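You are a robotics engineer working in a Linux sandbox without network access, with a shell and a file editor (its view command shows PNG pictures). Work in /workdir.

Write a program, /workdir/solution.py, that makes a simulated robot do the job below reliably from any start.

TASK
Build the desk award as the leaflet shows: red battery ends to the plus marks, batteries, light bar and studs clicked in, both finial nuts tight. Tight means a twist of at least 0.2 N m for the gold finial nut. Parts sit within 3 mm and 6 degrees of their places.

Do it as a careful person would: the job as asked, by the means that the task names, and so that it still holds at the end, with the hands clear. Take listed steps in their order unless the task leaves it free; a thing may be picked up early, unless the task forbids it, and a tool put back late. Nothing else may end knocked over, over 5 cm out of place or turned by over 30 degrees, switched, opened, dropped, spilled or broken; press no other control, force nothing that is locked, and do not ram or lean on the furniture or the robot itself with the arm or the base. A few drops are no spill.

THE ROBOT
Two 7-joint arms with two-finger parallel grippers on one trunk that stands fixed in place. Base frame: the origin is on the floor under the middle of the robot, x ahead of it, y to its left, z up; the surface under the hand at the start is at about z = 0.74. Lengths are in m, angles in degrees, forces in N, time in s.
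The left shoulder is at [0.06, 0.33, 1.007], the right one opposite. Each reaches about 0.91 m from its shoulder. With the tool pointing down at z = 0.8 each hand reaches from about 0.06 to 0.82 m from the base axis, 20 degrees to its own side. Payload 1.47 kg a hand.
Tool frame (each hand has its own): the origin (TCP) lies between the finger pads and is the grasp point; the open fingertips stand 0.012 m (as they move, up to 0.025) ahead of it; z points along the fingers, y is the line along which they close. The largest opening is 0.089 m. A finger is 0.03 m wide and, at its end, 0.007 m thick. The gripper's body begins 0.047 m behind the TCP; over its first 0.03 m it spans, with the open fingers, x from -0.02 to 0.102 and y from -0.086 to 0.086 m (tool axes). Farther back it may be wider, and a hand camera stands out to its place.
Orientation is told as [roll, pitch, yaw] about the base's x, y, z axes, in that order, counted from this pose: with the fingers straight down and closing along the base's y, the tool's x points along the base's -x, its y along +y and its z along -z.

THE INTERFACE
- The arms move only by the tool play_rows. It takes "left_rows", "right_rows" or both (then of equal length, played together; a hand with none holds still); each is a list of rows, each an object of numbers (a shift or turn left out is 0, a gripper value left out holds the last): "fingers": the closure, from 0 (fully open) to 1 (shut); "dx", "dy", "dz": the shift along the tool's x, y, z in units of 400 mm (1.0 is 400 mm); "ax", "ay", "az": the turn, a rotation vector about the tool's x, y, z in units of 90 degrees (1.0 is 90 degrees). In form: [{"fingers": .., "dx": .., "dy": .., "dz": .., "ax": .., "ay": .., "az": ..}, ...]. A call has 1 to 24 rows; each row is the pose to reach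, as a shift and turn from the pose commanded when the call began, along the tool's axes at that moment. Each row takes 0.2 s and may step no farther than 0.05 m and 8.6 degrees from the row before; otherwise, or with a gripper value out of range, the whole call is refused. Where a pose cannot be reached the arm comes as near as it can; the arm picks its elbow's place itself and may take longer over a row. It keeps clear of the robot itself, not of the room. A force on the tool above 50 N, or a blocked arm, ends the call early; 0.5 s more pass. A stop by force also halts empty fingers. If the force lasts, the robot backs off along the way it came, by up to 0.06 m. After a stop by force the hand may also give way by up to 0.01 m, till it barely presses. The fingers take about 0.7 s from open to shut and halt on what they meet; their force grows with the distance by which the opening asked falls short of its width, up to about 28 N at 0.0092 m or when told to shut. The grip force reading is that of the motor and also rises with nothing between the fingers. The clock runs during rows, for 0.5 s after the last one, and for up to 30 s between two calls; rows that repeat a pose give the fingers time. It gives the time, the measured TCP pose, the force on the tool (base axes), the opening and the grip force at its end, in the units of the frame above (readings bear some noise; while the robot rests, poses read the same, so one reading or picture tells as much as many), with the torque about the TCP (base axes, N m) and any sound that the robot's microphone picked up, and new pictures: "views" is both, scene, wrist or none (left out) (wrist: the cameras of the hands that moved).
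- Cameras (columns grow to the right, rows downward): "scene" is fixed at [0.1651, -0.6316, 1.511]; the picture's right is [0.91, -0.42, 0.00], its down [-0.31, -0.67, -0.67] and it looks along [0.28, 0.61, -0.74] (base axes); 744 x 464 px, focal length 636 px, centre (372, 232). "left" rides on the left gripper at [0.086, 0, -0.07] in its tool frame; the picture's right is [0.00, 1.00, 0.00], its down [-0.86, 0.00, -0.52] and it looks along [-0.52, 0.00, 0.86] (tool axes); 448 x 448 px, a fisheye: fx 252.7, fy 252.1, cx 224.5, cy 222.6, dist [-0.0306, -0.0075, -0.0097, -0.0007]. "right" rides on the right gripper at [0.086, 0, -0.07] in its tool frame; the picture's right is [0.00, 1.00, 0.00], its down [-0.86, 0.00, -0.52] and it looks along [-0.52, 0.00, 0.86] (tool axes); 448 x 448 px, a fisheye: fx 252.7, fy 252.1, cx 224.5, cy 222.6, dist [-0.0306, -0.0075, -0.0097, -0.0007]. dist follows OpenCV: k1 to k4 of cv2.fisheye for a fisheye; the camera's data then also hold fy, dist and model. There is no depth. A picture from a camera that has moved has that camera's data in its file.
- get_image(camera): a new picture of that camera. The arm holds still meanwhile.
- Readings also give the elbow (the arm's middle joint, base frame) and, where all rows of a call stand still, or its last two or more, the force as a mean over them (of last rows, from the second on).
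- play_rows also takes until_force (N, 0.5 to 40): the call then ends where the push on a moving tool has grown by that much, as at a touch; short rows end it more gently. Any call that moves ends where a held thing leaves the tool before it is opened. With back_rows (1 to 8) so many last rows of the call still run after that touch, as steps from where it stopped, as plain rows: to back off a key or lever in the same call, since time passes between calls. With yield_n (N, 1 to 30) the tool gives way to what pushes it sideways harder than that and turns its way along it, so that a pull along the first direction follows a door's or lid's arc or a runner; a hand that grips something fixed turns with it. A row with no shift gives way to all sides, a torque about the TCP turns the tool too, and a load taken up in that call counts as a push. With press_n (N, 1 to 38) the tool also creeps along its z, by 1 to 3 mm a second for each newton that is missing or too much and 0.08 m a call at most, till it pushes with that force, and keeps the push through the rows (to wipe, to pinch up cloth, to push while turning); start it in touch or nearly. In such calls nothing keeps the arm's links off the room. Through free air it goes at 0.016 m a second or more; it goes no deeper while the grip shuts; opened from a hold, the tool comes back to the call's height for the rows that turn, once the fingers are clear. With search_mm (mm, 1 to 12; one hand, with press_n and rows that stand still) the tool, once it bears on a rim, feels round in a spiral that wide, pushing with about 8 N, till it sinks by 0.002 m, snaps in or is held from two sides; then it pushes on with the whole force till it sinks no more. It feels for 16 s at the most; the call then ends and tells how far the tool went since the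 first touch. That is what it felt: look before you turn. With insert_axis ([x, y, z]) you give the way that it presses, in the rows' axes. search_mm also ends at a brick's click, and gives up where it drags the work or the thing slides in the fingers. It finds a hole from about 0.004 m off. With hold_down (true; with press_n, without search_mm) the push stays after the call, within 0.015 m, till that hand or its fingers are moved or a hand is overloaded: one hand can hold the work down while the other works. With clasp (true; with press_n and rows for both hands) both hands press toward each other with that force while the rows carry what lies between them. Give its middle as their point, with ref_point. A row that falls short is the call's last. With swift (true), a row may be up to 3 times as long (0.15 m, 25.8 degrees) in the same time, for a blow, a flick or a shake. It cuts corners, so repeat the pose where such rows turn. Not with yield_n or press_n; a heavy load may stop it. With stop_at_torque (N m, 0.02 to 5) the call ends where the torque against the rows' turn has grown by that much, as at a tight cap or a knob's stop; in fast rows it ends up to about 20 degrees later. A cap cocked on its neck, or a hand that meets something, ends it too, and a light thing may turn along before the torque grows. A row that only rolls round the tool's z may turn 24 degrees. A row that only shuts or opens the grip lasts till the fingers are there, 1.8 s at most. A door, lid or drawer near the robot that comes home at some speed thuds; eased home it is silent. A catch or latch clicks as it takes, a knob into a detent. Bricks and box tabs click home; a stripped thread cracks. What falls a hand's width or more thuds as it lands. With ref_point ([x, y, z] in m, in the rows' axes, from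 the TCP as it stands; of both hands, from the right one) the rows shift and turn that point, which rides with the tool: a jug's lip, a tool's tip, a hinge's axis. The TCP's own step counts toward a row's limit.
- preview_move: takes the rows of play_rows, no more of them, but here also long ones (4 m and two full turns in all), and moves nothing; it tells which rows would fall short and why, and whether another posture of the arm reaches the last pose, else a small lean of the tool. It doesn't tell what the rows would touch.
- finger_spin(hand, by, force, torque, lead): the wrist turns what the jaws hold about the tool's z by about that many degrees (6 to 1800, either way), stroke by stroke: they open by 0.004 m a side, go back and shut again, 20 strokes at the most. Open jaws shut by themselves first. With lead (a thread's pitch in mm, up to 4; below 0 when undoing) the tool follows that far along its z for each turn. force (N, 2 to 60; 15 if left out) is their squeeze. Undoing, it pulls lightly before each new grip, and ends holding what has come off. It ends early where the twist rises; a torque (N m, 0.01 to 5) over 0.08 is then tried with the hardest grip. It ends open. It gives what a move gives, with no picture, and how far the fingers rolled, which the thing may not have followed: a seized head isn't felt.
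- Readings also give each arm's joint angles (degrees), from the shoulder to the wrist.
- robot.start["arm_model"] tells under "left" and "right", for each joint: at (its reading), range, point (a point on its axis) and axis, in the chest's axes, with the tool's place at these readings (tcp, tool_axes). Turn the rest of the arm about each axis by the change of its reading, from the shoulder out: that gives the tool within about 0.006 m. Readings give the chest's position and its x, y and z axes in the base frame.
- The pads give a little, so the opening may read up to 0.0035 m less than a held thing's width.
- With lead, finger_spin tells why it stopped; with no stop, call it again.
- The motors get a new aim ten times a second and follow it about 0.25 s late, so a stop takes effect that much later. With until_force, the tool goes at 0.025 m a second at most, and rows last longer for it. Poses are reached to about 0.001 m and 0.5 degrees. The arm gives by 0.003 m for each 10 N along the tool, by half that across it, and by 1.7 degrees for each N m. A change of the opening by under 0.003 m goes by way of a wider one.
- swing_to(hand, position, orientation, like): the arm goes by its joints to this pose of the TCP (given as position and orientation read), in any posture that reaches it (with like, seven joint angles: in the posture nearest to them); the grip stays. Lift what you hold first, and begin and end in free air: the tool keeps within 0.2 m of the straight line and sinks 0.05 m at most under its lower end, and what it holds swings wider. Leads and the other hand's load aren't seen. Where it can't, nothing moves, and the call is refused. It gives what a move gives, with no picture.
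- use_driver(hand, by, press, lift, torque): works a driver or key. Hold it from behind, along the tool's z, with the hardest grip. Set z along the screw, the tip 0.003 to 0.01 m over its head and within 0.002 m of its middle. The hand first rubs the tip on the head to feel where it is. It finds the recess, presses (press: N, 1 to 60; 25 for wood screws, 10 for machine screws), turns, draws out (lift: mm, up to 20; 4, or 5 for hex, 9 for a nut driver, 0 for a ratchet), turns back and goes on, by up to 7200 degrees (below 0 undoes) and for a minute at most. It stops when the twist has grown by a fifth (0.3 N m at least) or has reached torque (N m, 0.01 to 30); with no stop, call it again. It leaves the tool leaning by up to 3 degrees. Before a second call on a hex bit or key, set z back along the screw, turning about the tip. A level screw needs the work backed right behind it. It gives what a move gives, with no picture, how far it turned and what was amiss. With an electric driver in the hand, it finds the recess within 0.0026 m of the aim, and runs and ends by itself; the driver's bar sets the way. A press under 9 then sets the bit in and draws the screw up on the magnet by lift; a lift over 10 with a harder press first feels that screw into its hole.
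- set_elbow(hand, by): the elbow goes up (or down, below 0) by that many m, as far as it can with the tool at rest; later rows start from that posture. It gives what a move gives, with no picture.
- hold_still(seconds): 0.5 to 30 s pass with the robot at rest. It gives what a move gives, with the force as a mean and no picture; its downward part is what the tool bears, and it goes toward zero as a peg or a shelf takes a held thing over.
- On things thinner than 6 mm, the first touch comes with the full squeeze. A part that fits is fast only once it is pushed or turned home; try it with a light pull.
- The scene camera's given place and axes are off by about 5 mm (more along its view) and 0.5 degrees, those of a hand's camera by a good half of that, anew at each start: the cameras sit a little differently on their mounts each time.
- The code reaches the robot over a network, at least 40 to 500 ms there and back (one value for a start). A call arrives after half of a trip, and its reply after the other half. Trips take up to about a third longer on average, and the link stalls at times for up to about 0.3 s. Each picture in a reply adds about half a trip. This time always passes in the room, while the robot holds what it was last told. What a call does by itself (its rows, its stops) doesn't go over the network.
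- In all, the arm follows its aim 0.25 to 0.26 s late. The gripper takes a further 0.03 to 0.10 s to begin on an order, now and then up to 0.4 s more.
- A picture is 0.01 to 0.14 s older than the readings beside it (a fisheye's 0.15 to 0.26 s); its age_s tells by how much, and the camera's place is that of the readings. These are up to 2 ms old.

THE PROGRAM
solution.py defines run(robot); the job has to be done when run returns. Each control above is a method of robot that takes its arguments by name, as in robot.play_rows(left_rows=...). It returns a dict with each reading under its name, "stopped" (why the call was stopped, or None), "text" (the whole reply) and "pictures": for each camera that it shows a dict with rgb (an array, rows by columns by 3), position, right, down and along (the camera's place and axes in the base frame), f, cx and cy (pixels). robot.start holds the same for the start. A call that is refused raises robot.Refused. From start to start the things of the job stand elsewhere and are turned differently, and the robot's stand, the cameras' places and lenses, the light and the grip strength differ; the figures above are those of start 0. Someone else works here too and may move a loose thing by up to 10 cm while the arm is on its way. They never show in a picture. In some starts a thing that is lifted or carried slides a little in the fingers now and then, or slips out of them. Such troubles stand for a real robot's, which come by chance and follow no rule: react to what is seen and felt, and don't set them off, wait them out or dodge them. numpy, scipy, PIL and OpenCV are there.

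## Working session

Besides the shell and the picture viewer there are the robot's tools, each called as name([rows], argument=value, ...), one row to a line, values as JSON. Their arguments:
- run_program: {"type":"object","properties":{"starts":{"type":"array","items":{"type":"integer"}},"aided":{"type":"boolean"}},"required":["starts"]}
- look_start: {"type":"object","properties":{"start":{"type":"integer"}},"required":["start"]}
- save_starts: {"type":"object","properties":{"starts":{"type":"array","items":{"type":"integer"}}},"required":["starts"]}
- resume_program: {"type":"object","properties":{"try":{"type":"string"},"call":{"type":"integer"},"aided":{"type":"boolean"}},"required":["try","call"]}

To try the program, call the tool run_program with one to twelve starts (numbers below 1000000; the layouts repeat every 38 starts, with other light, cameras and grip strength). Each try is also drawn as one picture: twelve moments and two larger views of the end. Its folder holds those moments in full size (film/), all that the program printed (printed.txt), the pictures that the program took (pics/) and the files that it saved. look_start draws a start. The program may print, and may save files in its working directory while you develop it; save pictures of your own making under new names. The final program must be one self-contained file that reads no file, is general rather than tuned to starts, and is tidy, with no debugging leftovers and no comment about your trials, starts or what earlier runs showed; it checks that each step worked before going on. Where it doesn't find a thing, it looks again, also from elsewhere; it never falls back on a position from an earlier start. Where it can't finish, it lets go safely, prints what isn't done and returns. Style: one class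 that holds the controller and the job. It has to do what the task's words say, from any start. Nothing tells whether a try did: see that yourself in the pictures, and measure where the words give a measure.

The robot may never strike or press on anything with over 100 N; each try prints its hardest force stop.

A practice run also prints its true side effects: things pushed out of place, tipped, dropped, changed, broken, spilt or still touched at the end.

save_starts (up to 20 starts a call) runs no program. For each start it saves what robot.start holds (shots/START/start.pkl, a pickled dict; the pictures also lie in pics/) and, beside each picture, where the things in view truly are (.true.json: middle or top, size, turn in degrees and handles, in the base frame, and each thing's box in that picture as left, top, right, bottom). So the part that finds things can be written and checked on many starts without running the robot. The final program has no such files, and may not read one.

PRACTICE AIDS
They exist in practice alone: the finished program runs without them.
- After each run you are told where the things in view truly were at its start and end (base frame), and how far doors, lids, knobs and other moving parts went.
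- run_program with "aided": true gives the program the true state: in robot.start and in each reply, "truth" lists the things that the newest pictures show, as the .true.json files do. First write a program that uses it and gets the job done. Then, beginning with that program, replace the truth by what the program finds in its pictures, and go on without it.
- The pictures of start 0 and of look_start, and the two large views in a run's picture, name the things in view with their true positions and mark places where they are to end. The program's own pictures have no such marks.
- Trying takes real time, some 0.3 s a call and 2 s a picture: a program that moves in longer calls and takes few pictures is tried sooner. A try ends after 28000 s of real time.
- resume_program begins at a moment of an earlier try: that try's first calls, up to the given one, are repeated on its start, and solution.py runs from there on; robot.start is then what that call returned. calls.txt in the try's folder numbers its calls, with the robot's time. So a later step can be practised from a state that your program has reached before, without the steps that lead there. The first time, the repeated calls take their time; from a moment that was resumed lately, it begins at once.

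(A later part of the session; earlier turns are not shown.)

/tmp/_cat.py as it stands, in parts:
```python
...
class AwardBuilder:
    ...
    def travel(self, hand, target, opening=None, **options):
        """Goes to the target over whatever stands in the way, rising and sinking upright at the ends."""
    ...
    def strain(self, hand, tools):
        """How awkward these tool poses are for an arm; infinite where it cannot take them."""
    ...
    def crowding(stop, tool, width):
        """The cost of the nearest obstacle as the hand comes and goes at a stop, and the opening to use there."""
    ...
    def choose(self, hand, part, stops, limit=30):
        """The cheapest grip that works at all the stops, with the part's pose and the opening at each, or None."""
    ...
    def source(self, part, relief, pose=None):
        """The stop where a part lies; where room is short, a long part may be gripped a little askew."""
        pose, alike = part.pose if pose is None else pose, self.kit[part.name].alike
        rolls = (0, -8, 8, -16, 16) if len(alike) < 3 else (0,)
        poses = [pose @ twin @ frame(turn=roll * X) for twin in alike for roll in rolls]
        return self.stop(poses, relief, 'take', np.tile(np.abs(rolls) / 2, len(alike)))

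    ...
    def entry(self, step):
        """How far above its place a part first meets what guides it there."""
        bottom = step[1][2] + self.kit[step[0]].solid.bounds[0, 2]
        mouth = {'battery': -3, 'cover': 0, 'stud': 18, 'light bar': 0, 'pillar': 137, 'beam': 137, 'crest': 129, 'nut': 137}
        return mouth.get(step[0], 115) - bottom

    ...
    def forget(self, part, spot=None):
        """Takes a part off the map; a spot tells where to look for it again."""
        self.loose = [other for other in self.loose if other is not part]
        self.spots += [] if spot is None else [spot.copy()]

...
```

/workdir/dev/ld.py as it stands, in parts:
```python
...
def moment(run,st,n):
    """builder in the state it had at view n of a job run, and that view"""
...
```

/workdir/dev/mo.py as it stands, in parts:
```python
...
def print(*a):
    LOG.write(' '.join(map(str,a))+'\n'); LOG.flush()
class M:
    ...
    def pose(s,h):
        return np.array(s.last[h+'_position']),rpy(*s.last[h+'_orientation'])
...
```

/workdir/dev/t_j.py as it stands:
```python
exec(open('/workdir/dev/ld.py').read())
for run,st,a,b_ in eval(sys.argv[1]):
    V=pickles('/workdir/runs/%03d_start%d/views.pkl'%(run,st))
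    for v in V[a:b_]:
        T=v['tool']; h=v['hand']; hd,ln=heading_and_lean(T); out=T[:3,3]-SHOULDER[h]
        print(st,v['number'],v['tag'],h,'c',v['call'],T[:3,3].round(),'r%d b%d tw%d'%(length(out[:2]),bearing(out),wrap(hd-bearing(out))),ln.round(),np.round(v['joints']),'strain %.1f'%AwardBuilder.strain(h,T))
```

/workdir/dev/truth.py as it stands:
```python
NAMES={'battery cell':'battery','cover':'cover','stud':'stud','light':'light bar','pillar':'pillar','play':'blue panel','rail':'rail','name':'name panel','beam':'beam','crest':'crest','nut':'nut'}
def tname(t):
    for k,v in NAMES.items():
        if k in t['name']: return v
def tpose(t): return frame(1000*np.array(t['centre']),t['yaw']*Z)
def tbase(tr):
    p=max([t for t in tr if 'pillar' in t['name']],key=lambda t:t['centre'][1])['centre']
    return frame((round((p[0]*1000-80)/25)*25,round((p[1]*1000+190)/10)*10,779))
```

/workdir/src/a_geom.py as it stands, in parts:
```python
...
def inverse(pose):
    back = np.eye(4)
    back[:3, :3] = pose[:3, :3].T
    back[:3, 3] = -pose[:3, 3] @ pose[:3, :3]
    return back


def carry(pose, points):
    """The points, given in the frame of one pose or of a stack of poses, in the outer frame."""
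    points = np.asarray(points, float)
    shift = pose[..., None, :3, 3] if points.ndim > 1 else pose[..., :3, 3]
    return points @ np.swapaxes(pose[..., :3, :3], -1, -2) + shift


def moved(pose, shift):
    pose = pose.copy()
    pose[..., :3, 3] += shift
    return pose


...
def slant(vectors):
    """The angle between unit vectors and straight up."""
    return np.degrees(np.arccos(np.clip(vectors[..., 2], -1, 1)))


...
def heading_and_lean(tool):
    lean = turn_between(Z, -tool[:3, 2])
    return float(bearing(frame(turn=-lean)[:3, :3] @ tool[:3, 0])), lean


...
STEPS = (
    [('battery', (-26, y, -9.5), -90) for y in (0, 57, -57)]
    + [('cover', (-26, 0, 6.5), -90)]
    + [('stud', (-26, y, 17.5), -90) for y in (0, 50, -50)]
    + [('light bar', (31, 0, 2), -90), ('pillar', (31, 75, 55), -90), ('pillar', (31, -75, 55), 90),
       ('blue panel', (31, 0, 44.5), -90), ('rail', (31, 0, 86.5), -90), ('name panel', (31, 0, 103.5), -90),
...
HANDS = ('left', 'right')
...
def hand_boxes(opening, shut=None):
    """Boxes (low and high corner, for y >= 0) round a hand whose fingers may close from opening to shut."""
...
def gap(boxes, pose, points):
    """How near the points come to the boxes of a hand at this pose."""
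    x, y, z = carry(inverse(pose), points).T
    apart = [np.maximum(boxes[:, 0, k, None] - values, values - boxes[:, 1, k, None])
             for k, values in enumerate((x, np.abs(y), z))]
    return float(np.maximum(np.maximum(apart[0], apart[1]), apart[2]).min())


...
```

```bash
cd /workdir && awk '/^STEP stud/{on=1} on' runs/022_start208/log.txt | head -70 | cut -c1-180
```

```text
STEP stud 0 t679 c285 v89 cpu70
  re stud d[0.1,0.1,-0.0] y95 t0 s0.65 f0.87 err[-0.9,-0.2,0.6] ty-120,0 v91
  MISSING ['name panel']
  plan right fit 1.9 [402.0,-264.0,755.0] > [398.0,-20.0,796.0] lean [0.0,0.0] head [-66.0,36.0] grip [0.0,0.0,23.0] [42, 33]
  held w23.9 [-0.4,0.0,-0.3] t700 c295 v92
  gauge [-0.3,-0.3,0.1] err[-0.1,0.3,-0.4] ty-18,0 v92
   >> 301  7 (right hand): the force on the tool changed by as much as was asked snap
  sink [0.0,0.0,0.9] F [-0.0,-1.0,1.0] c301
  press 10  [0.9,0.6,0.7] F [-3.0,-4.0,11.0] M [-0.01,0.03] c302
  check [0.2,0.2,0.6] [0.0,-0.0,0.0] f0.89 s0.91 TRUE[1.0,1.0,0.6] y-18 t0 v96
STEP stud 50 t723 c308 v96 cpu73
  re stud d[-0.0,-0.2,-0.0] y33 t0 s0.78 f0.85 err[-1.2,-0.4,0.6] ty105,0 v98
  MISSING ['name panel']
  plan right fit 5.6 [198.0,-153.0,746.0] > [398.0,30.0,796.0] lean [15.0,15.0] head [15.0,108.0] grip [0.0,5.0,23.0] [42, 33]
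  held w24.0 [-0.3,0.0,-0.5] t743 c318 v99
   >> 321 e tool passed its limit at 50 N (the readings are from after the stop)
  SETBACK stopped in row 20 (right hand): the force on the tool passed its limit at 50 N (the readings are from after the stop); the commanded pose is t749 c321 v99
   >> 323 stopped in row 16 (right hand): the held thing left the tool thud
  SETBACK stopped in row 16 (right hand): the held thing left the tool; the commanded pose is now the measured one t755 c323 v99
  over [227.0,-117.0,848.0] ['stud', 'name panel'] t760 c326 v99
  found stud [175.0,-223.0,753.0] y-76 t63 s0.54 f0.52
  MISSING ['name panel']
  re stud d[-1.7,17.9,0.5] y-156 t67 s0.18 f0.19 err[-26.2,12.8,8.6] ty153,0 v104
  MISSING ['stud', 'name panel']
  over [175.0,-223.0,753.0] ['stud', 'name panel'] t784 c335 v104
  MISSING ['stud', 'name panel']
  re stud d[0.6,-0.1,-0.0] y-63 t0 s0.77 f0.85 err[-0.7,-0.3,0.6] ty153,0 v109
  MISSING ['stud', 'name panel']
  plan right fit 6.5 [198.0,-218.0,746.0] > [398.0,30.0,796.0] lean [15.0,15.0] head [8.0,-18.0] grip [-2.0,5.0,23.0] [42, 33]
  held w24.0 [0.1,0.0,-0.6] t818 c351 v110
  gauge [-0.0,1.3,0.8] err[-1.4,-0.0,-0.1] ty132,1 v110
  sink [0.4,-0.1,14.9] F [-1.0,-0.0,0.0] c355
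  press 10  [-0.6,0.7,1.7] F [-5.0,0.0,3.0] M [0.08,-0.6] c356
   >> 357 row 7 (right hand): it sank and bears again, or is held from two sides snap
  press 10 {'search_mm': 3} [-0.9,0.5,-1.3] F [-1.0,-1.0,1.0] M [-0.03,-0.17] c357
  sink [-0.9,0.5,-1.2] F [0.0,3.0,-0.0] c358
  press 10  [-0.0,1.5,-1.4] F [-1.0,-1.0,8.0] M [0.01,-0.07] c359
  check [0.9,0.0,0.3] [-0.0,-0.0,1.0] f0.81 s0.80 TRUE[2.0,0.0,0.6] y133 t0 v114
STEP stud -50 t841 c363 v114 cpu83
  found name panel [372.0,217.0,752.0] y104 t90 s0.90 f0.76
  MISSING ['stud']
  MISSING ['stud']
  over [254.0,-20.0,749.0] ['stud'] t884 c378 v124
  MISSING ['stud']
  over [424.0,-20.0,749.0] ['stud'] t900 c384 v127
  found stud [185.0,-187.0,752.0] y146 t128 s0.50 f0.58
  re stud d[0.5,0.9,-0.5] y144 t127 s0.55 f0.27 err[-214.8,-166.0,-45.9] ty-18,0 v132
  MISSING ['stud']
  over [185.0,-187.0,752.0] ['stud'] t920 c389 v132
  MISSING ['stud']
  MISSING ['stud']
  MISSING ['stud']
  over [254.0,-20.0,749.0] ['stud'] t981 c412 v145
  MISSING ['stud']
  over [424.0,-20.0,749.0] ['stud'] t998 c418 v148
  found stud [184.0,-195.0,751.0] y-172 t127 s0.56 f0.56
  re stud d[-0.6,-2.1,-1.6] y-173 t126 s0.65 f0.23 err[-216.4,-177.6,-47.6] ty-18,0 v153
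  MISSING ['stud']
  over [184.0,-195.0,751.0] ['stud'] t1018 c423 v153
  MISSING ['stud']
  MISSING ['stud']
  MISSING ['stud']
  over [254.0,-20.0,749.0] ['stud'] t1079 c446 v166
  MISSING ['stud']
  over [424.0,-20.0,749.0] ['stud'] t1096 c452 v169
  found stud [184.0,-203.0,751.0] y166 t127 s0.52 f0.49
  re stud d[1.2,1.7,-0.4] y-137 t55 s0.65 f0.27 err[-215.0,-181.2,-46.6] ty-18,0 v174
  MISSING ['stud']
  over [184.0,-203.0,751.0] ['stud'] t1118 c459 v174
  MISSING ['stud']
```

```bash
cd /workdir && sed -n 316,327p runs/022_start208/calls.txt; python dev/t_j.py "[(22,208,96,101)]" 2>&1 | tail -8; awk '/^STEP/{on=index($0,"STEP cover")==1} on' runs/022_start208/log.txt | cut -c1-180
```

```text
316 739.9 s play_rows
317 741.0 s play_rows
318 743.1 s play_rows
319 744.2 s play_rows
320 745.3 s set_elbow
321 749.9 s play_rows
322 751.5 s play_rows
323 755.3 s play_rows
324 756.9 s play_rows
325 758.8 s play_rows
326 760.8 s play_rows
327 764.5 s play_rows
Traceback (most recent call last):
  File "/workdir/dev/t_j.py", line 6, in <module>
    print(st,v['number'],v['tag'],h,'c',v['call'],T[:3,3].round(),'r%d b%d tw%d'%(length(out[:2]),bearing(out),wrap(hd-bearing(out))),ln.round(),np.round(v['joints']),'strain %.1f'%AwardBuilder.strain(h,T))
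                                                                                                                                                                                     ~~~~~~~~~~~~~~~~~~~^^^^^
TypeError: AwardBuilder.strain() missing 1 required positional argument: 'tools'
STEP cover 0 t352 c147 v45 cpu43
  re cover d[-0.4,1.2,-0.0] y-89 t0 s0.90 f0.70 err[-1.4,1.6,0.4] ty-90,0 v47
  plan left fit 2.3 [269.0,232.0,760.0] > [398.0,-20.0,785.0] lean [0.0,0.0] head [-90.0,-90.0] grip [-25.0,0.0,20.0] [74, 65]
  held w55.9 [-0.4,0.0,0.4] t375 c159 v48
   >> 160 stopped in row 10 (left hand): the held thing left the tool
  SETBACK stopped in row 10 (left hand): the held thing left the tool; the commanded pose is now the measured one t377 c160 v48
  over [392.0,-20.0,895.0] ['cover'] t383 c163 v48
  re name panel d[10.3,1.9,-7.6] y106 t90 s0.36 f0.68 err[-1.8,-1.0,-0.0] ty106,90 v51
  MISSING ['cover']
  MISSING ['cover']
  found cover [338.0,130.0,776.0] y90 t36 s0.78 f0.50
  re cover d[0.9,1.2,-1.1] y90 t31 s0.81 f0.44 err[-2.6,-2.5,0.2] ty-90,22 v63
  plan left fit 3.8 [338.0,132.0,775.0] > [398.0,-20.0,785.0] lean [31.0,0.0] head [-89.0,-90.0] grip [0.0,0.0,20.0] [74, 65]
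   >> 202 stopped in row 1 (left hand): the held thing left the tool
  SETBACK the fingers have not closed on the cover t486 c202 v64
  re cover d[12.1,-0.2,2.5] y92 t48 s0.78 f0.32 err[-1.4,-1.7,0.9] ty-91,21 v66
  re name panel d[3.1,0.8,0.0] y105 t89 s0.06 f0.75 err[-2.7,-0.2,0.0] ty105,90 v66
  re cover d[-0.6,1.2,1.7] y92 t49 s0.80 f0.44 err[-2.0,-0.5,2.5] ty-91,21 v68
  plan right fit 12.4 [350.0,133.0,780.0] > [398.0,-20.0,785.0] lean [42.0,0.0] head [92.0,90.0] grip [-25.0,0.0,20.0] [63, 65]
  SETBACK the fingers have not closed on the cover t526 c219 v69
  re cover d[8.9,8.8,0.1] y89 t86 s0.79 f0.16 err[-9.2,5.4,-0.3] ty-99,8 v71
  re name panel d[-20.0,77.5,13.8] y-82 t27 s0.05 f0.17 err[-22.7,77.2,13.8] ty105,90 v71
  MISSING ['cover', 'name panel']
  over [370.0,218.0,752.0] ['cover', 'name panel'] t550 c227 v71
  found cover [367.0,135.0,777.0] y-99 t31 s0.83 f0.51
  MISSING ['name panel']
  over [350.0,133.0,780.0] ['name panel'] t569 c236 v74
  MISSING ['name panel']
  re cover d[0.0,-0.1,0.4] y-98 t32 s0.84 f0.28 err[-0.7,-1.1,-2.9] ty-99,8 v79
  MISSING ['cover', 'name panel']
  over [367.0,135.0,777.0] ['cover', 'name panel'] t612 c255 v79
  found cover [368.0,136.0,776.0] y80 t11 s0.85 f0.71
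  MISSING ['name panel']
  re cover d[-0.7,-0.8,1.5] y80 t11 s0.90 f0.77 err[-0.8,-1.2,-2.0] ty-99,8 v84
  MISSING ['name panel']
  plan right fit 3.7 [367.0,135.0,778.0] > [398.0,-20.0,785.0] lean [11.0,0.0] head [81.0,90.0] grip [0.0,0.0,20.0] [74, 65]
  held w56.9 [-0.5,0.0,0.1] t662 c275 v85
  gauge [0.2,-0.0,0.1] err[-0.9,-0.3,0.9] ty-90,4 v85
  sink [1.4,-0.2,0.8] F [-1.0,-0.0,0.0] c281
  check [0.1,-0.7,-0.4] [-0.0,1.0,-0.0] f0.75 s0.99 TRUE[1.0,0.0,-0.4] y-90 t0 v89
```

```bash
cd /workdir && sed -i 's/AwardBuilder.strain(h,T)/builder().strain(h,T)/' dev/t_j.py && python dev/t_j.py "[(22,208,94,101),(22,208,107,113)]" 2>&1 | tail -14; ls runs/022_start208/film; python - <<'E'
exec(open('/workdir/dev/ld.py').read())
b,v=moment(22,208,98)
for p in b.loose+b.placed: print(p.name,p.pose[:3,3].round(),int(slant(p.pose[:3,2])))
E
```

```text
208 94 in right c 305 [398. -19. 855.] r459 b42 tw-6 [-0. -0.  0.] [ 19.   8.  24. 128.  -5.  45.  10.] strain 0.0
208 95 in right c 308 [316.  12. 881.] r426 b53 tw-16 [-0. -0.  0.] [ 24.  -2.  29. 134.   1.  48.  16.] strain 0.0
208 96 close right c 311 [146. -80. 829.] r264 b71 tw-69 [-0.  0.  0.] [ 39. -32.  38. 167.  28.  44.  50.] strain 0.2
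208 97 close right c 314 [ 198. -153.  814.] r223 b52 tw-51 [0. 0. 0.] [ 59. -37. -10. 176.  -9.  40.  57.] strain 0.8
208 98 pick right c 317 [ 193. -155.  768.] r219 b52 tw-37 [-4. 14.  0.] [ 69. -14. -24. 168.   3.  37.  28.] strain 0.1
208 99 over right c 327 [ 303. -181.  920.] r285 b31 tw59 [15.  0.  0.] [ 66. -54. -43. 161. -25.  57. -45.] strain 0.2
208 100 over right c 330 [ 310. -116.  920.] r329 b40 tw58 [15.  2.  0.] [ 50. -31. -16. 155.   7.  48. -68.] strain 0.2
208 107 close right c 343 [ 138. -157.  827.] r189 b65 tw-51 [-4. 14.  0.] [ 19. -46.  42. 170.  40.  68.  11.] strain 0.1
208 108 close right c 346 [ 204. -216.  812.] r183 b38 tw-24 [-4. 14.  0.] [ 24. -32.  11. 172.  13.  55.  10.] strain 0.0
208 109 pick right c 350 [ 193. -219.  769.] r173 b39 tw-32 [-2. 15.  0.] [ 24. -23.  12. 176.  18.  42.  12.] strain 0.7
208 110 hover right c 352 [392.  33. 840.] r492 b47 tw-65 [ 4. 14.  0.] [ 25.  20.  19. 114.   8.  54.  56.] strain 0.1
208 111 in right c 361 [393.  33. 819.] r492 b47 tw-65 [ 4. 13.  0.] [ 26.  22.  19. 116.   7.  51.  56.] strain 0.1
208 112 in right c 362 [399.  30. 851.] r494 b46 tw-63 [ 4. 14.  0.] [ 25.  19.  18. 113.   7.  57.  56.] strain 0.1
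00_0s.png
01_84s.png
02_243s.png
03_585s.png
04_996s.png
05_1363s.png
06_1872s.png
07_2559s.png
08_3312s.png
09_4074s.png
10_4756s.png
11_5514s.png
beam [317. -18. 756.] 0
pillar [ 504. -210.  809.] 0
rail [582. 248. 755.] 0
pillar [ 504. -280.  809.] 0
blue panel [498. 230. 784.] 0
nut [ 451. -213.  763.] 0
nut [ 357. -380.  763.] 0
crest [ 449. -351.  780.] 0
light bar [ 297. -290.  757.] 0
stud [ 198. -218.  746.] 0
stud [ 198. -153.  746.] 0
battery [398. -20. 770.] 0
battery [398.  37. 771.] 6
battery [397. -76. 770.] 11
cover [398. -21. 785.] 0
stud [398. -20. 797.] 0
```

```bash
cd /workdir && cat > dev/t_tr.py <<'E'
exec(open('/workdir/dev/ld.py').read())
b,v=moment(22,208,98); step=STEPS[5]
part=[p for p in b.loose if p.name=='stud' and p.pose[1,3]>-170][0]
b.failed={h:[] for h in HANDS}
relief=b.relief(part)
G=b.grips['stud']
grip=inverse(part.pose)@v.tool
pl=b.choose('right',part,[b.source(part,relief),b.seat(step,relief)]); print(pl.cost,pl.openings,[heading_and_lean(q@pl.grip) for q in pl.poses])
seat=b.seat(step,relief)
for s in seat.poses:
    T=s@pl.grip; print(round(heading_and_lean(T)[0]),b.crowding(seat,T,24),round(float(b.strain('right',T)),1))
    if abs(heading_and_lean(T)[0]-108)<20: S=s
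b.forget(part); part.grip=inverse(pl.grip); b.held['right']=part
b.tool=lambda h:v.tool; b.state={'right_joint angles':[69,-14,0,168,3,37,28],'right_grip_width':.024}
def go(hand,poses,opening=None,**k):
    rods=[carry(b.base.pose,bl.corners) for bl in b.base.solid.blocks[2:]]
    rod=np.vstack([np.linspace(c.mean(0)*(1,1,0)+779*Z,c.mean(0)*(1,1,0)+916*Z,60) for c in rods])
    for i,p in enumerate(poses): print(i+1,p[:3,3].round(),round(heading_and_lean(p)[0]),heading_and_lean(p)[1].round(),'rod gap %.1f'%(gap(hand_boxes(24),p,rod)-2.75))
b.go=go
b.travel('right',moved(S,(b.entry(step)+14)*Z)@pl.grip)
E
python dev/t_tr.py
```

```text
5.614789443515985 [42, 33] [(15.148354385890086, array([-3.92145997, 14.47971532,  0.        ])), (108.01861994291961, array([-14.26317828,  -4.63946632,   0.        ]))]
-180 (3, 33) 1.5
-108 (3, 33) inf
-36 (inf, None) 0.2
36 (inf, None) 0.0
108 (3, 33) 0.1
1 [ 193. -155.  792.] 15 [-4. 14.  0.] rod gap 112.8
2 [ 205. -143.  792.] 21 [-4. 13.  0.] rod gap 98.7
3 [ 216. -130.  792.] 27 [-5. 12.  0.] rod gap 80.1
4 [ 228. -118.  792.] 33 [-6. 11.  0.] rod gap 84.4
5 [ 241. -106.  804.] 38 [-6. 10.  0.] rod gap 91.0
6 [253. -94. 806.] 44 [-7.  8.  0.] rod gap 81.9
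7 [265. -83. 806.] 50 [-8.  7.  0.] rod gap 82.6
8 [278. -71. 806.] 56 [-8.  6.  0.] rod gap 65.7
9 [291. -60. 809.] 62 [-9.  5.  0.] rod gap 74.1
10 [304. -48. 813.] 67 [-10.   4.   0.] rod gap 74.8
11 [317. -37. 823.] 73 [-10.   3.   0.] rod gap 51.3
12 [330. -27. 833.] 79 [-11.   1.   0.] rod gap 50.2
13 [344. -16. 851.] 85 [-12.   0.   0.] rod gap 43.3
14 [358.  -5. 873.] 91 [-12.  -1.   0.] rod gap 29.2
15 [371.   5. 895.] 96 [-13.  -2.   0.] rod gap 19.4
16 [385.  15. 907.] 102 [-14.  -3.   0.] rod gap 22.7
17 [400.  25. 907.] 108 [-14.  -5.   0.] rod gap 13.2
18 [400.  25. 907.] 108 [-14.  -5.   0.] rod gap 13.2
19 [400.  25. 884.] 108 [-14.  -5.   0.] rod gap 3.4
20 [400.  25. 862.] 108 [-14.  -5.   0.] rod gap -7.4
21 [400.  25. 840.] 108 [-14.  -5.   0.] rod gap -7.4
22 [400.  25. 840.] 108 [-14.  -5.   0.] rod gap -7.4
23 [400.  25. 840.] 108 [-14.  -5.   0.] rod gap -7.4
24 [400.  25. 840.] 108 [-14.  -5.   0.] rod gap -7.4
```

```bash
cd /workdir && wc -l src/*.py && cat src/a_geom.py
```

```text
  391 src/a_geom.py
  179 src/a_pict.py
  141 src/b_motion.py
  297 src/c_plan.py
   79 src/d_look.py
   74 src/e_see.py
  217 src/f_find.py
  157 src/g_hold.py
  157 src/h_fit.py
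   81 src/i_job.py
    4 src/z_run.py
 1777 total
"""Builds the desk award with both arms, guided by the two hand cameras.

Lengths are in mm and angles in degrees; a pose is a 4 x 4 matrix in the robot's base frame.
"""

import functools
import itertools
import math
from types import SimpleNamespace

import cv2
import numpy as np
from scipy.spatial import ConvexHull
from scipy.spatial.transform import Rotation

X, Y, Z = np.eye(3)


# ---------------------------------------------------------------- poses

def frame(position=(0, 0, 0), turn=(0, 0, 0)):
    pose = np.eye(4)
    pose[:3, :3] = cv2.Rodrigues(np.radians(np.array(turn, float)))[0]
    pose[:3, 3] = position
    return pose


def turn_of(pose):
    return Rotation.from_matrix(pose[:3, :3]).as_rotvec(degrees=True)


def inverse(pose):
    back = np.eye(4)
    back[:3, :3] = pose[:3, :3].T
    back[:3, 3] = -pose[:3, 3] @ pose[:3, :3]
    return back


def carry(pose, points):
    """The points, given in the frame of one pose or of a stack of poses, in the outer frame."""
    points = np.asarray(points, float)
    shift = pose[..., None, :3, 3] if points.ndim > 1 else pose[..., :3, 3]
    return points @ np.swapaxes(pose[..., :3, :3], -1, -2) + shift


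def moved(pose, shift):
    pose = pose.copy()
    pose[..., :3, 3] += shift
    return pose


def length(vectors):
    return np.sqrt(np.sum(np.square(vectors), axis=-1))


def unit(vectors):
    return vectors / (length(vectors)[..., None] + 1e-12)


def wrap(angle):
    return (angle + 180) % 360 - 180


def bearing(vector):
    return np.degrees(np.arctan2(vector[..., 1], vector[..., 0]))


def slant(vectors):
    """The angle between unit vectors and straight up."""
    return np.degrees(np.arccos(np.clip(vectors[..., 2], -1, 1)))


def turn_between(start, end):
    """The shortest turn that takes one unit vector to another."""
    return unit(np.cross(start, end) + 1e-9 * X) * np.degrees(np.arccos(np.clip(start @ end, -1, 1)))


def tool_pose(position, heading, lean=(0, 0, 0)):
    """A tool that points down with its camera toward the heading, and is then leaned."""
    return frame(position, lean) @ frame(turn=heading * Z) @ frame(turn=180 * X)


def heading_and_lean(tool):
    lean = turn_between(Z, -tool[:3, 2])
    return float(bearing(frame(turn=-lean)[:3, :3] @ tool[:3, 0])), lean


# ---------------------------------------------------------------- shapes

GREEN, RED, BLUE, GOLD, MAPLE, WALNUT, WHITE, DARK, STEEL = range(9)


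def convex(corners, colour=-1):
    corners = np.array(corners, float)
    hull = ConvexHull(corners)
    normals = hull.equations[:, :3]
    edges = [(*corners[np.delete(hull.simplices[i], k)], normals[i], normals[j])
             for i, beside in enumerate(hull.neighbors) for k, j in enumerate(beside)
             if j > i and normals[i] @ normals[j] < 0.9999]
    rim = np.vstack([corners] + [np.linspace(a, b, int(length(b - a) / 20) + 2)[1:-1] for a, b, *_ in edges])
    return SimpleNamespace(colour=colour, planes=np.unique(hull.equations.round(5), axis=0), edges=edges,
                           corners=corners, rim=rim, triangles=corners[hull.simplices], normals=normals)


def prism(outline, span, colour=-1, axis=2):
    return convex([np.insert(np.array(point, float), axis, end) for point in outline for end in span], colour)


def box(xs, ys, zs, colour=-1):
    return prism([(x, y) for x in xs for y in ys], zs, colour)


def slab(xs, ys, zs, colour):
    """A box with all its edges bevelled by 1 mm."""
    return convex([corner + (1 - face) * (-1) ** np.array(ends) for face in (X, Y, Z) for ends in np.ndindex(2, 2, 2)
                   for corner in [np.array([span[end] for span, end in zip((xs, ys, zs), ends)])]], colour)


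def circle(radius, centre=(0, 0), sides=24):
    angles = np.radians(np.arange(sides) * 360 / sides)
    return np.stack([np.cos(angles), np.sin(angles)], 1) * radius + centre


def star(outer, inner, centre, span, colour, axis):
    tips, notches = circle(outer, sides=10)[:, ::-1], circle(inner, sides=10)[:, ::-1]
    return [prism(np.array([tips[k], notches[k - 1], notches[k + 1], -0.3 * notches[k]]) + centre, span, colour, axis)
            for k in range(0, 10, 2)]


def around(centre, size):
    return centre - size / 2, centre + size / 2


def material(solid, points):
    """The colour of the stuff at each point, or -1 for air."""
    found = np.full(points.shape[:-1], -1)
    for block in solid.blocks + solid.hollows:
        found[(points @ block.planes[:, :3].T + block.planes[:, 3]).max(-1) < 0] = block.colour
    return found


def shape(blocks, hollows=(), step=3.0):
    """A union of convex blocks less convex hollows, with points sampled on its faces and its edges."""
    solid = SimpleNamespace(blocks=list(blocks), hollows=list(hollows))
    faces, edges = [], []
    for block in solid.blocks + solid.hollows:
        sign = 1 if block.colour >= 0 else -1
        for (a, b, c), normal in zip(block.triangles, block.normals):
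            count = math.ceil(length(np.cross(b - a, c - a)) / step ** 2)
            u, v = (np.outer([0.754878, 0.569840], np.arange(count) + len(faces)) + 0.5) % 1
            u, v = np.where(u + v > 1, [1 - u, 1 - v], [u, v])
            faces += [[a + i * (b - a) + j * (c - a), sign * normal] for i, j in zip(u, v)]
        for a, b, one, other in block.edges:
            count = max(3 if length(b - a) > 3.5 else 1, round(length(b - a) / step))
            edges += [[a + (b - a) * (k + 0.5) / count, unit(b - a), sign * one, sign * other] for k in range(count)]
    skin, normals = np.array(faces).transpose(1, 0, 2)
    colours = material(solid, skin - 0.05 * normals)
    bare = (colours >= 0) & (material(solid, skin + 0.05 * normals) < 0)
    solid.skin, solid.normals, solid.colours = skin[bare], normals[bare], colours[bare]
    solid.outer = np.flatnonzero(material(SimpleNamespace(blocks=solid.blocks, hollows=[]), solid.skin + 0.05 * solid.normals) < 0)
    solid.area = len(solid.outer) * step ** 2 / 2

    points, tangents, one, other = np.array(edges).transpose(1, 0, 2)
    ring = circle(1, sides=24)[1::2]
    ring = ring[:, :1] * one[:, None] + ring[:, 1:] * np.cross(tangents, one)[:, None]
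    stuff = material(solid, points[:, None] + 0.3 * ring)
    air = (stuff < 0).sum(1)
    rounded = np.sum(one * other, 1) > 0.8
    two_coloured = stuff.max(1) != np.where(stuff < 0, 99, stuff).min(1)
    real = (air > 0) & (air < 12) & ((air != 6) | two_coloured | rounded)
    real[np.setdiff1d(np.arange(len(points)), np.unique(points.round(1), axis=0, return_index=True)[1])] = False
    solid.edge, solid.tangent, solid.rounded = points[real], tangents[real], rounded[real]
    solid.sides = np.stack([one, other], 1)[real]
    solid.outward = unit(np.sum(ring * (stuff < 0)[..., None], 1))[real]
    solid.cloud = np.vstack([solid.skin[::2], solid.edge])
    corners = np.vstack([block.corners for block in solid.blocks])
    solid.corners = corners[ConvexHull(corners).vertices]
    solid.bounds = np.stack([corners.min(0), corners.max(0)])
    return solid


# ---------------------------------------------------------------- the kit

def half_turns(*axes):
    return [frame()] + [frame(turn=180 * axis) for axis in axes]


def steps_about(axis, count):
    return [frame(turn=axis * 360 * k / count) for k in range(count)]


def shifts(*distances):
    return [frame(sign * distance * X) for distance in distances for sign in (-1, 1)]


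def pinch(axis, width, spots, bites, fitting=True):
    """Grips across an axis of a part: the pads cover one of the spots, their tips a bite past it."""
    return SimpleNamespace(axis=np.array(axis, float), width=width, spots=spots, bites=bites, fitting=fitting)


def marks(normal, spots, aside, contrast, weight):
    """Spots on the face with this normal that are darker, by at least the contrast, than the places aside from them."""
    return SimpleNamespace(normal=normal, points=np.array(spots) + np.outer([0, *aside], X)[:, None], contrast=contrast, weight=weight)


def kit():
    """The parts, each about its middle with x along its length, z up and its front toward -y."""
    along = lambda z, *xs: [(x, 0, z) for x in xs]
    level = lambda angle: (math.cos(math.radians(angle)), math.sin(math.radians(angle)), 0)
    part = lambda solid, alike, pinches, **more: SimpleNamespace(
        **{'solid': solid, 'alike': alike, 'pinches': pinches, 'tilts': 31, 'centred': False, 'rolls': (0,), 'clicks': 0,
           'slack': 1.8, 'spins': 0, 'guises': [frame()], 'tumbles': [], 'flips': [], 'marks': [],
           'rights_itself': 0, 'in_grooves': False, **more})
    return {
        'battery': part(
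            shape([prism(circle(7), (-25, 13), GREEN, 0), prism(circle(7), (13, 24.2), RED, 0)], step=2.5),
            steps_about(X, 60), [pinch(Y, 14, along(0, 0), (4, 2.5)), pinch(Y, 14, along(0, -14, 14), (4, 2), False),
                                 pinch(X, 50, [(0, 0, 0), (0, 2.5, 0)], (4, 1.5), False)],
            tilts=9, centred=True, clicks=12, spins=X),
        'cover': part(
            shape([box((-108, 108), (-28, 28), (-6.5, 5.5), MAPLE)]
                  + [box((-99, 99), around(y, 4), (-11.5, -6), MAPLE) for y in (-21, 21)]
                  + [prism(circle(2, (x, 0), 12), (5, 11.5), STEEL) for x in (-50, 0, 50)], step=6),
            half_turns(Z), [pinch(Y, 56, along(0, 0, -25, 25), (4, 2)), pinch(Y, 56, along(0, -55, 55), (4,), False)],
            guises=half_turns(X) + shifts(3, 6, 10, 15)),
        'stud': part(
            shape([prism(circle(11.8), (-5.5, 5.7), BLUE)] + star(10.3, 5.1, (0, 0), (4, 6.6), GOLD, 2),
                  [prism(circle(2.5, sides=12), (-5.5, 2))], step=2),
            steps_about(Z, 5), [pinch(level(angle), 24, along(0, 0), (3.8, 2, -0.7)) for angle in range(0, 36, 9)],
            clicks=10, spins=Z, rights_itself=35,
            guises=[flip @ turn for flip in half_turns(X) for turn in steps_about(Z, 20)[:4]]),
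        'light bar': part(
            shape([box((-54, 54), (-7.5, 7.5), (-8, 8), WHITE)]
                  + [box(around(x, 4.5), around(0, 4.5), (7, 8), GOLD) for x in range(-42, 43, 14)], step=4),
            half_turns(Z), [pinch(Y, 15, along(4, 18, 15, 21), (2.5, 1.5)), pinch(Y, 15, along(2, 0, -38, 38), (6, 2, -0.5), False),
                            pinch(Z, 16, along(0, -38, 38), (4, 1, -2), False)]
            + [pinch(unit(Z + side * Y), 21, along(0, -20, 20), (2.5, 1.2), False) for side in (-1, 1)],
            tilts=1, centred=True, rolls=(-6, 6), clicks=22, slack=3.5,
            guises=[frame()] + shifts(14) + [frame(-3 * Z, roll * X) for roll in (-30, 30, 45)],
            flips=steps_about(X, 4), marks=[marks(Z, along(8, *range(-42, 43, 14)), (-6, 6), 0.08, 1)]),
        'pillar': part(
            shape([box((-13, 13), (-13, 13), (-60, 60), MAPLE)],
                  [box((7, 13), (-3.6, 3.6), (-60, 60)), prism(circle(3.7, sides=12), (-60, 60))], step=4),
            half_turns(X), [pinch(axis, 26, [(0, 0, 40)], (14, 22, 8)) for axis in (Y, X)]
            + [pinch(axis, 26, [(0, 0, -40), (0, 0, 0)], (8,), False) for axis in (Y, X)],
            guises=steps_about(Z, 12)),
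        'blue panel': part(
            shape([slab((-67.5, 67.5), (-2, 4), (-35, 35), BLUE),
                   prism([(-38, -17), (-38, 21), (-6, 2)], (-3.8, -1), GOLD, 1)]
                  + [box(around(x, 10), (-3.8, -1), (-16.7, 21), GOLD) for x in (10, 29)], step=5),
            [frame()], [pinch(Y, 8, along(25, 0), (12, 6)), pinch(Z, 70, along(0, -45, 45), (3,), False)],
            in_grooves=True, guises=[frame(Y) @ flip @ frame(-Y) for flip in half_turns(X, Y, Z)] + shifts(3, 6, 10)),
        'rail': part(
            shape([box((-60.4, 60.4), (-8, 8), (-6.5, 6.5), WALNUT), slab((-67.5, 67.5), (-3, 3), (-6.5, 6.5), WALNUT)], step=4),
            half_turns(Z), [pinch(Y, 16, along(0, 0, -20, 20), (4, 1)), pinch(Y, 16, along(0, -44, 44), (4,), False),
                            pinch(Z, 13, along(0, -44, 44), (5,), False)],
            in_grooves=True, guises=steps_about(X, 4)[:2] + shifts(3, 7, 11), flips=half_turns(X)),
        'name panel': part(
            shape([slab((-67.5, 67.5), (-3, 3), (-10.5, 10.5), GOLD)], step=4),
            half_turns(Z), [pinch(Y, 6, along(4, 0, -20, 20), (9, 3)), pinch(Y, 6, along(0, -48, 48), (7,), False),
                            pinch(Z, 21, along(0, -48, 48, -36, 36), (2, 0.8), False)],
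            in_grooves=True, flips=half_turns(X),
            guises=[frame(turn=roll * X) for roll in (0, -30, -15, 15, 30)] + shifts(2, 4, 7, 10, 14),
            marks=[marks(y * Y, [(3.5 * y, 3 * y, z) for z in (-2, 0, 2, 4)], [-7 * y], 0.05, 0.35) for y in (-1, 1)]),
        'beam': part(
            shape([box((-98, 98), (-15, 15), (-7, 7), WALNUT)],
                  [box((-10.6, 10.6), (-5.7, 5.7), (-3, 7))] + [prism(circle(3.7, (x, 0), 12), (-7, 7)) for x in (-75, 75)], step=4),
            half_turns(Z), [pinch(Y, 30, along(0, 0, -20, 20), (4.5, 2)), pinch(Y, 30, along(0, -60, 60), (4.5,), False),
                            pinch(Z, 14, along(0, -60, 60), (8,), False)],
            guises=half_turns(X) + shifts(3, 6, 10, 15)),
        'crest': part(
            shape(star(27, 12.5, (0, 4.5), (-5, 5), GOLD, 1)
                  + [box((-9.5, 9.5), (-5, 5), (-31.5, -19), GOLD), box((-5, 5), (-5, 5), (-20, 0), GOLD)], step=2.5),
            half_turns(Z), [pinch(Y, 10, along(8, 0), (8, 2)), pinch(Y, 10, along(11, -15, 15) + along(-24, 0), (6, 2), False),
                            pinch(X, 18, along(-28, 0), (3.5,), False), pinch(Z, 62, along(0, 0), (3.5,), False)]),
        'nut': part(
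            shape([convex([(*point, z) for radius, z in ((13.5, -14), (13.5, 2), (2, 14.2))
                           for point in circle(radius, sides=12)], GOLD)],
                  [prism(circle(3.5, sides=12), (-14, -2))], step=2),
            steps_about(Z, 36), [pinch(Y, 26.5, along(-6, 0), (5, 1.5))], tilts=1, centred=True, slack=7.7, spins=Z,
            rights_itself=30, tumbles=half_turns(X) + [turn @ frame(turn=tilt * X) for tilt in (22, 90) for turn in steps_about(Z, 12)]),
    }


def award_base():
    """The base and its two rods, about the middle of its top face."""
    return shape(
        [box((-60, 60), (-115, 115), (-30, 0), WALNUT), box(around(-8.6, 12.6), (-85, 85), (-18, -16.5), WHITE)]
        + [prism(circle(2.75, (31, y), 12), (-6, 137), STEEL) for y in (-75, 75)],
        [box(around(-26, 48), (-100, 100), (-16.5, 0)), box(around(31, 16.5), (-55, 55), (-6, 0))]
        + [box(around(31, 28), around(y, 28), (-5, 0)) for y in (-75, 75)], step=6)


def tray():
    """What is fixed to the mat round the base: pegs, stands and corner stops."""
    blocks = [box(around(x + side, 5), around(y, 8), (-30, -22), MAPLE)
              for x in (-70, -120, -170) for side in (-10, 10) for y in (-176, -214)]
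    blocks += [box(around(x + side, 8), around(y, span), (-30, top), MAPLE)
               for x, y, span, apart, top in ((5, 250, 100, 7.5, -22), (75, 250, 100, 7.5, -18), (25, -330, 30, 9.5, -20))
               for side in (-apart, apart)]
    blocks += [box((x * sx, 70.5 * sx), (y * sy, 125.5 * sy), (-30, -22), MAPLE)
               for sx in (-1, 1) for sy in (-1, 1) for x, y in ((60.5, 90.5), (35.5, 115.5))]
    return shape(blocks, step=5)


def leaflet():
    """The leaflet on its stand, behind the base."""
    return shape([prism([(124, -30), (276, 232), (322, -30)], (-345, 79), WHITE, 1)], step=60)


# The leaflet's steps: the part, its place from the middle of the base's top face, its turn about the upright.
STEPS = (
    [('battery', (-26, y, -9.5), -90) for y in (0, 57, -57)]
    + [('cover', (-26, 0, 6.5), -90)]
    + [('stud', (-26, y, 17.5), -90) for y in (0, 50, -50)]
    + [('light bar', (31, 0, 2), -90), ('pillar', (31, 75, 55), -90), ('pillar', (31, -75, 55), 90),
       ('blue panel', (31, 0, 44.5), -90), ('rail', (31, 0, 86.5), -90), ('name panel', (31, 0, 103.5), -90),
       ('beam', (31, 0, 122), -90), ('crest', (31, 0, 150.5), -90)]
    + [('nut', (31, y, 143), -90) for y in (75, -75)])

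TIGHT, THREAD_PITCH = 0.3, 1.0
BASE_TOP, MAT_TOP, TABLE_TOP = 779.0, 749.0, 740.0
MAT = ((-210, 320), (-368, 368))
LEAFLET = SimpleNamespace(foot=127, ys=(-343, 77), run=149, rise=257)
MAP_CORNER, MAP_SIZE = np.array([100, -680]), (800, 1340)
MARGINS = np.array([1, 3, 6, 14])

# ---------------------------------------------------------------- the robot

HANDS = ('left', 'right')
SIDE = {'left': 1, 'right': -1}
SHOULDER = {hand: np.array([60.0, 330 * SIDE[hand], 1007]) for hand in HANDS}
REST = {hand: np.array([310.0, 500 * SIDE[hand], 1030]) for hand in HANDS}
OTHER = {'left': 'right', 'right': 'left'}
MEETING = (420, 0, 1000)
WIDEST = 88.8
CAMERA = np.array([86.0, 0, -70])


def tip_reach(opening):
    """How far the fingertips stand ahead of the TCP."""
    return math.sqrt(55 ** 2 - (opening / 2 - 9.0) ** 2) - 30.0


def hand_boxes(opening, shut=None):
    """Boxes (low and high corner, for y >= 0) round a hand whose fingers may close from opening to shut."""
    shut = opening if shut is None else shut
    inner, outer, tip, back = shut / 2, opening / 2, tip_reach(shut), tip_reach(opening)
    swing = math.asin((outer - 9.0) / 55) + math.radians(25)
    return np.array([
        [(-15, inner, back - 9), (15, outer + 7, tip)],
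        [(-15, inner, back - 36), (15, outer + 14, tip - 9)],
        [(-18, inner, back - 52), (18, outer + 24, tip - 32)],
        [(-18, inner, back - 70), (18, outer + 34, tip - 50)],
        [(-20, 20, -100), (20, 44 + 48 * math.sin(swing), -82 + 48 * math.cos(swing))],
        [(-24, -1, -80), (24, 42, -47)],
        [(-37, -1, -150), (37, 54, -70)],
        [(-56, -1, -123), (-30, 30, -82)],
        [(72, -1, -102), (112, 13, -64)],
        [(36, -1, -130), (80, 4, -85)],
        [(-55, -1, -330), (55, 55, -150)]], float)


@functools.lru_cache(64)
def hand_points(opening, shut, coarse=False):
    """Points on the faces of the hand's boxes; coarse: only on the fingertips and the outer corners."""
    points = []
    steps = (5, 99, 99, 99, 99, 99, 99, 99, 99, 99, 999) if coarse else (3, 5, 6, 6, 6, 6, 7, 6, 5, 4, 14)
    for (low, high), step in zip(hand_boxes(opening, shut), steps):
        axes = [np.linspace(a, b, math.ceil((b - a) / step) + 1) for a, b in zip(low, high)]
        grid = np.stack(np.meshgrid(*axes), -1).reshape(-1, 3)
        outer = (grid[:, 2] == high[2]) if coarse else (grid == high).any(1) | (grid == low)[:, :2].any(1)
        points.append(grid[outer & (grid[:, 1] >= -1)])
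    points = np.vstack(points)
    return np.vstack([points, points * (1, -1, 1)])


def gap(boxes, pose, points):
    """How near the points come to the boxes of a hand at this pose."""
    x, y, z = carry(inverse(pose), points).T
    apart = [np.maximum(boxes[:, 0, k, None] - values, values - boxes[:, 1, k, None])
             for k, values in enumerate((x, np.abs(y), z))]
    return float(np.maximum(np.maximum(apart[0], apart[1]), apart[2]).min())


def leeway(relief, points):
    """The least height of the points over each layer of a height map."""
    x = np.clip((points[..., 0] - MAP_CORNER[0] + 0.5).astype(int), 0, MAP_SIZE[0] - 1)
    y = np.clip((points[..., 1] - MAP_CORNER[1] + 0.5).astype(int), 0, MAP_SIZE[1] - 1)
    return (points[..., 2] - 0.1 * relief.reshape(len(relief), -1)[:, x * MAP_SIZE[1] + y]).min(-1)
```

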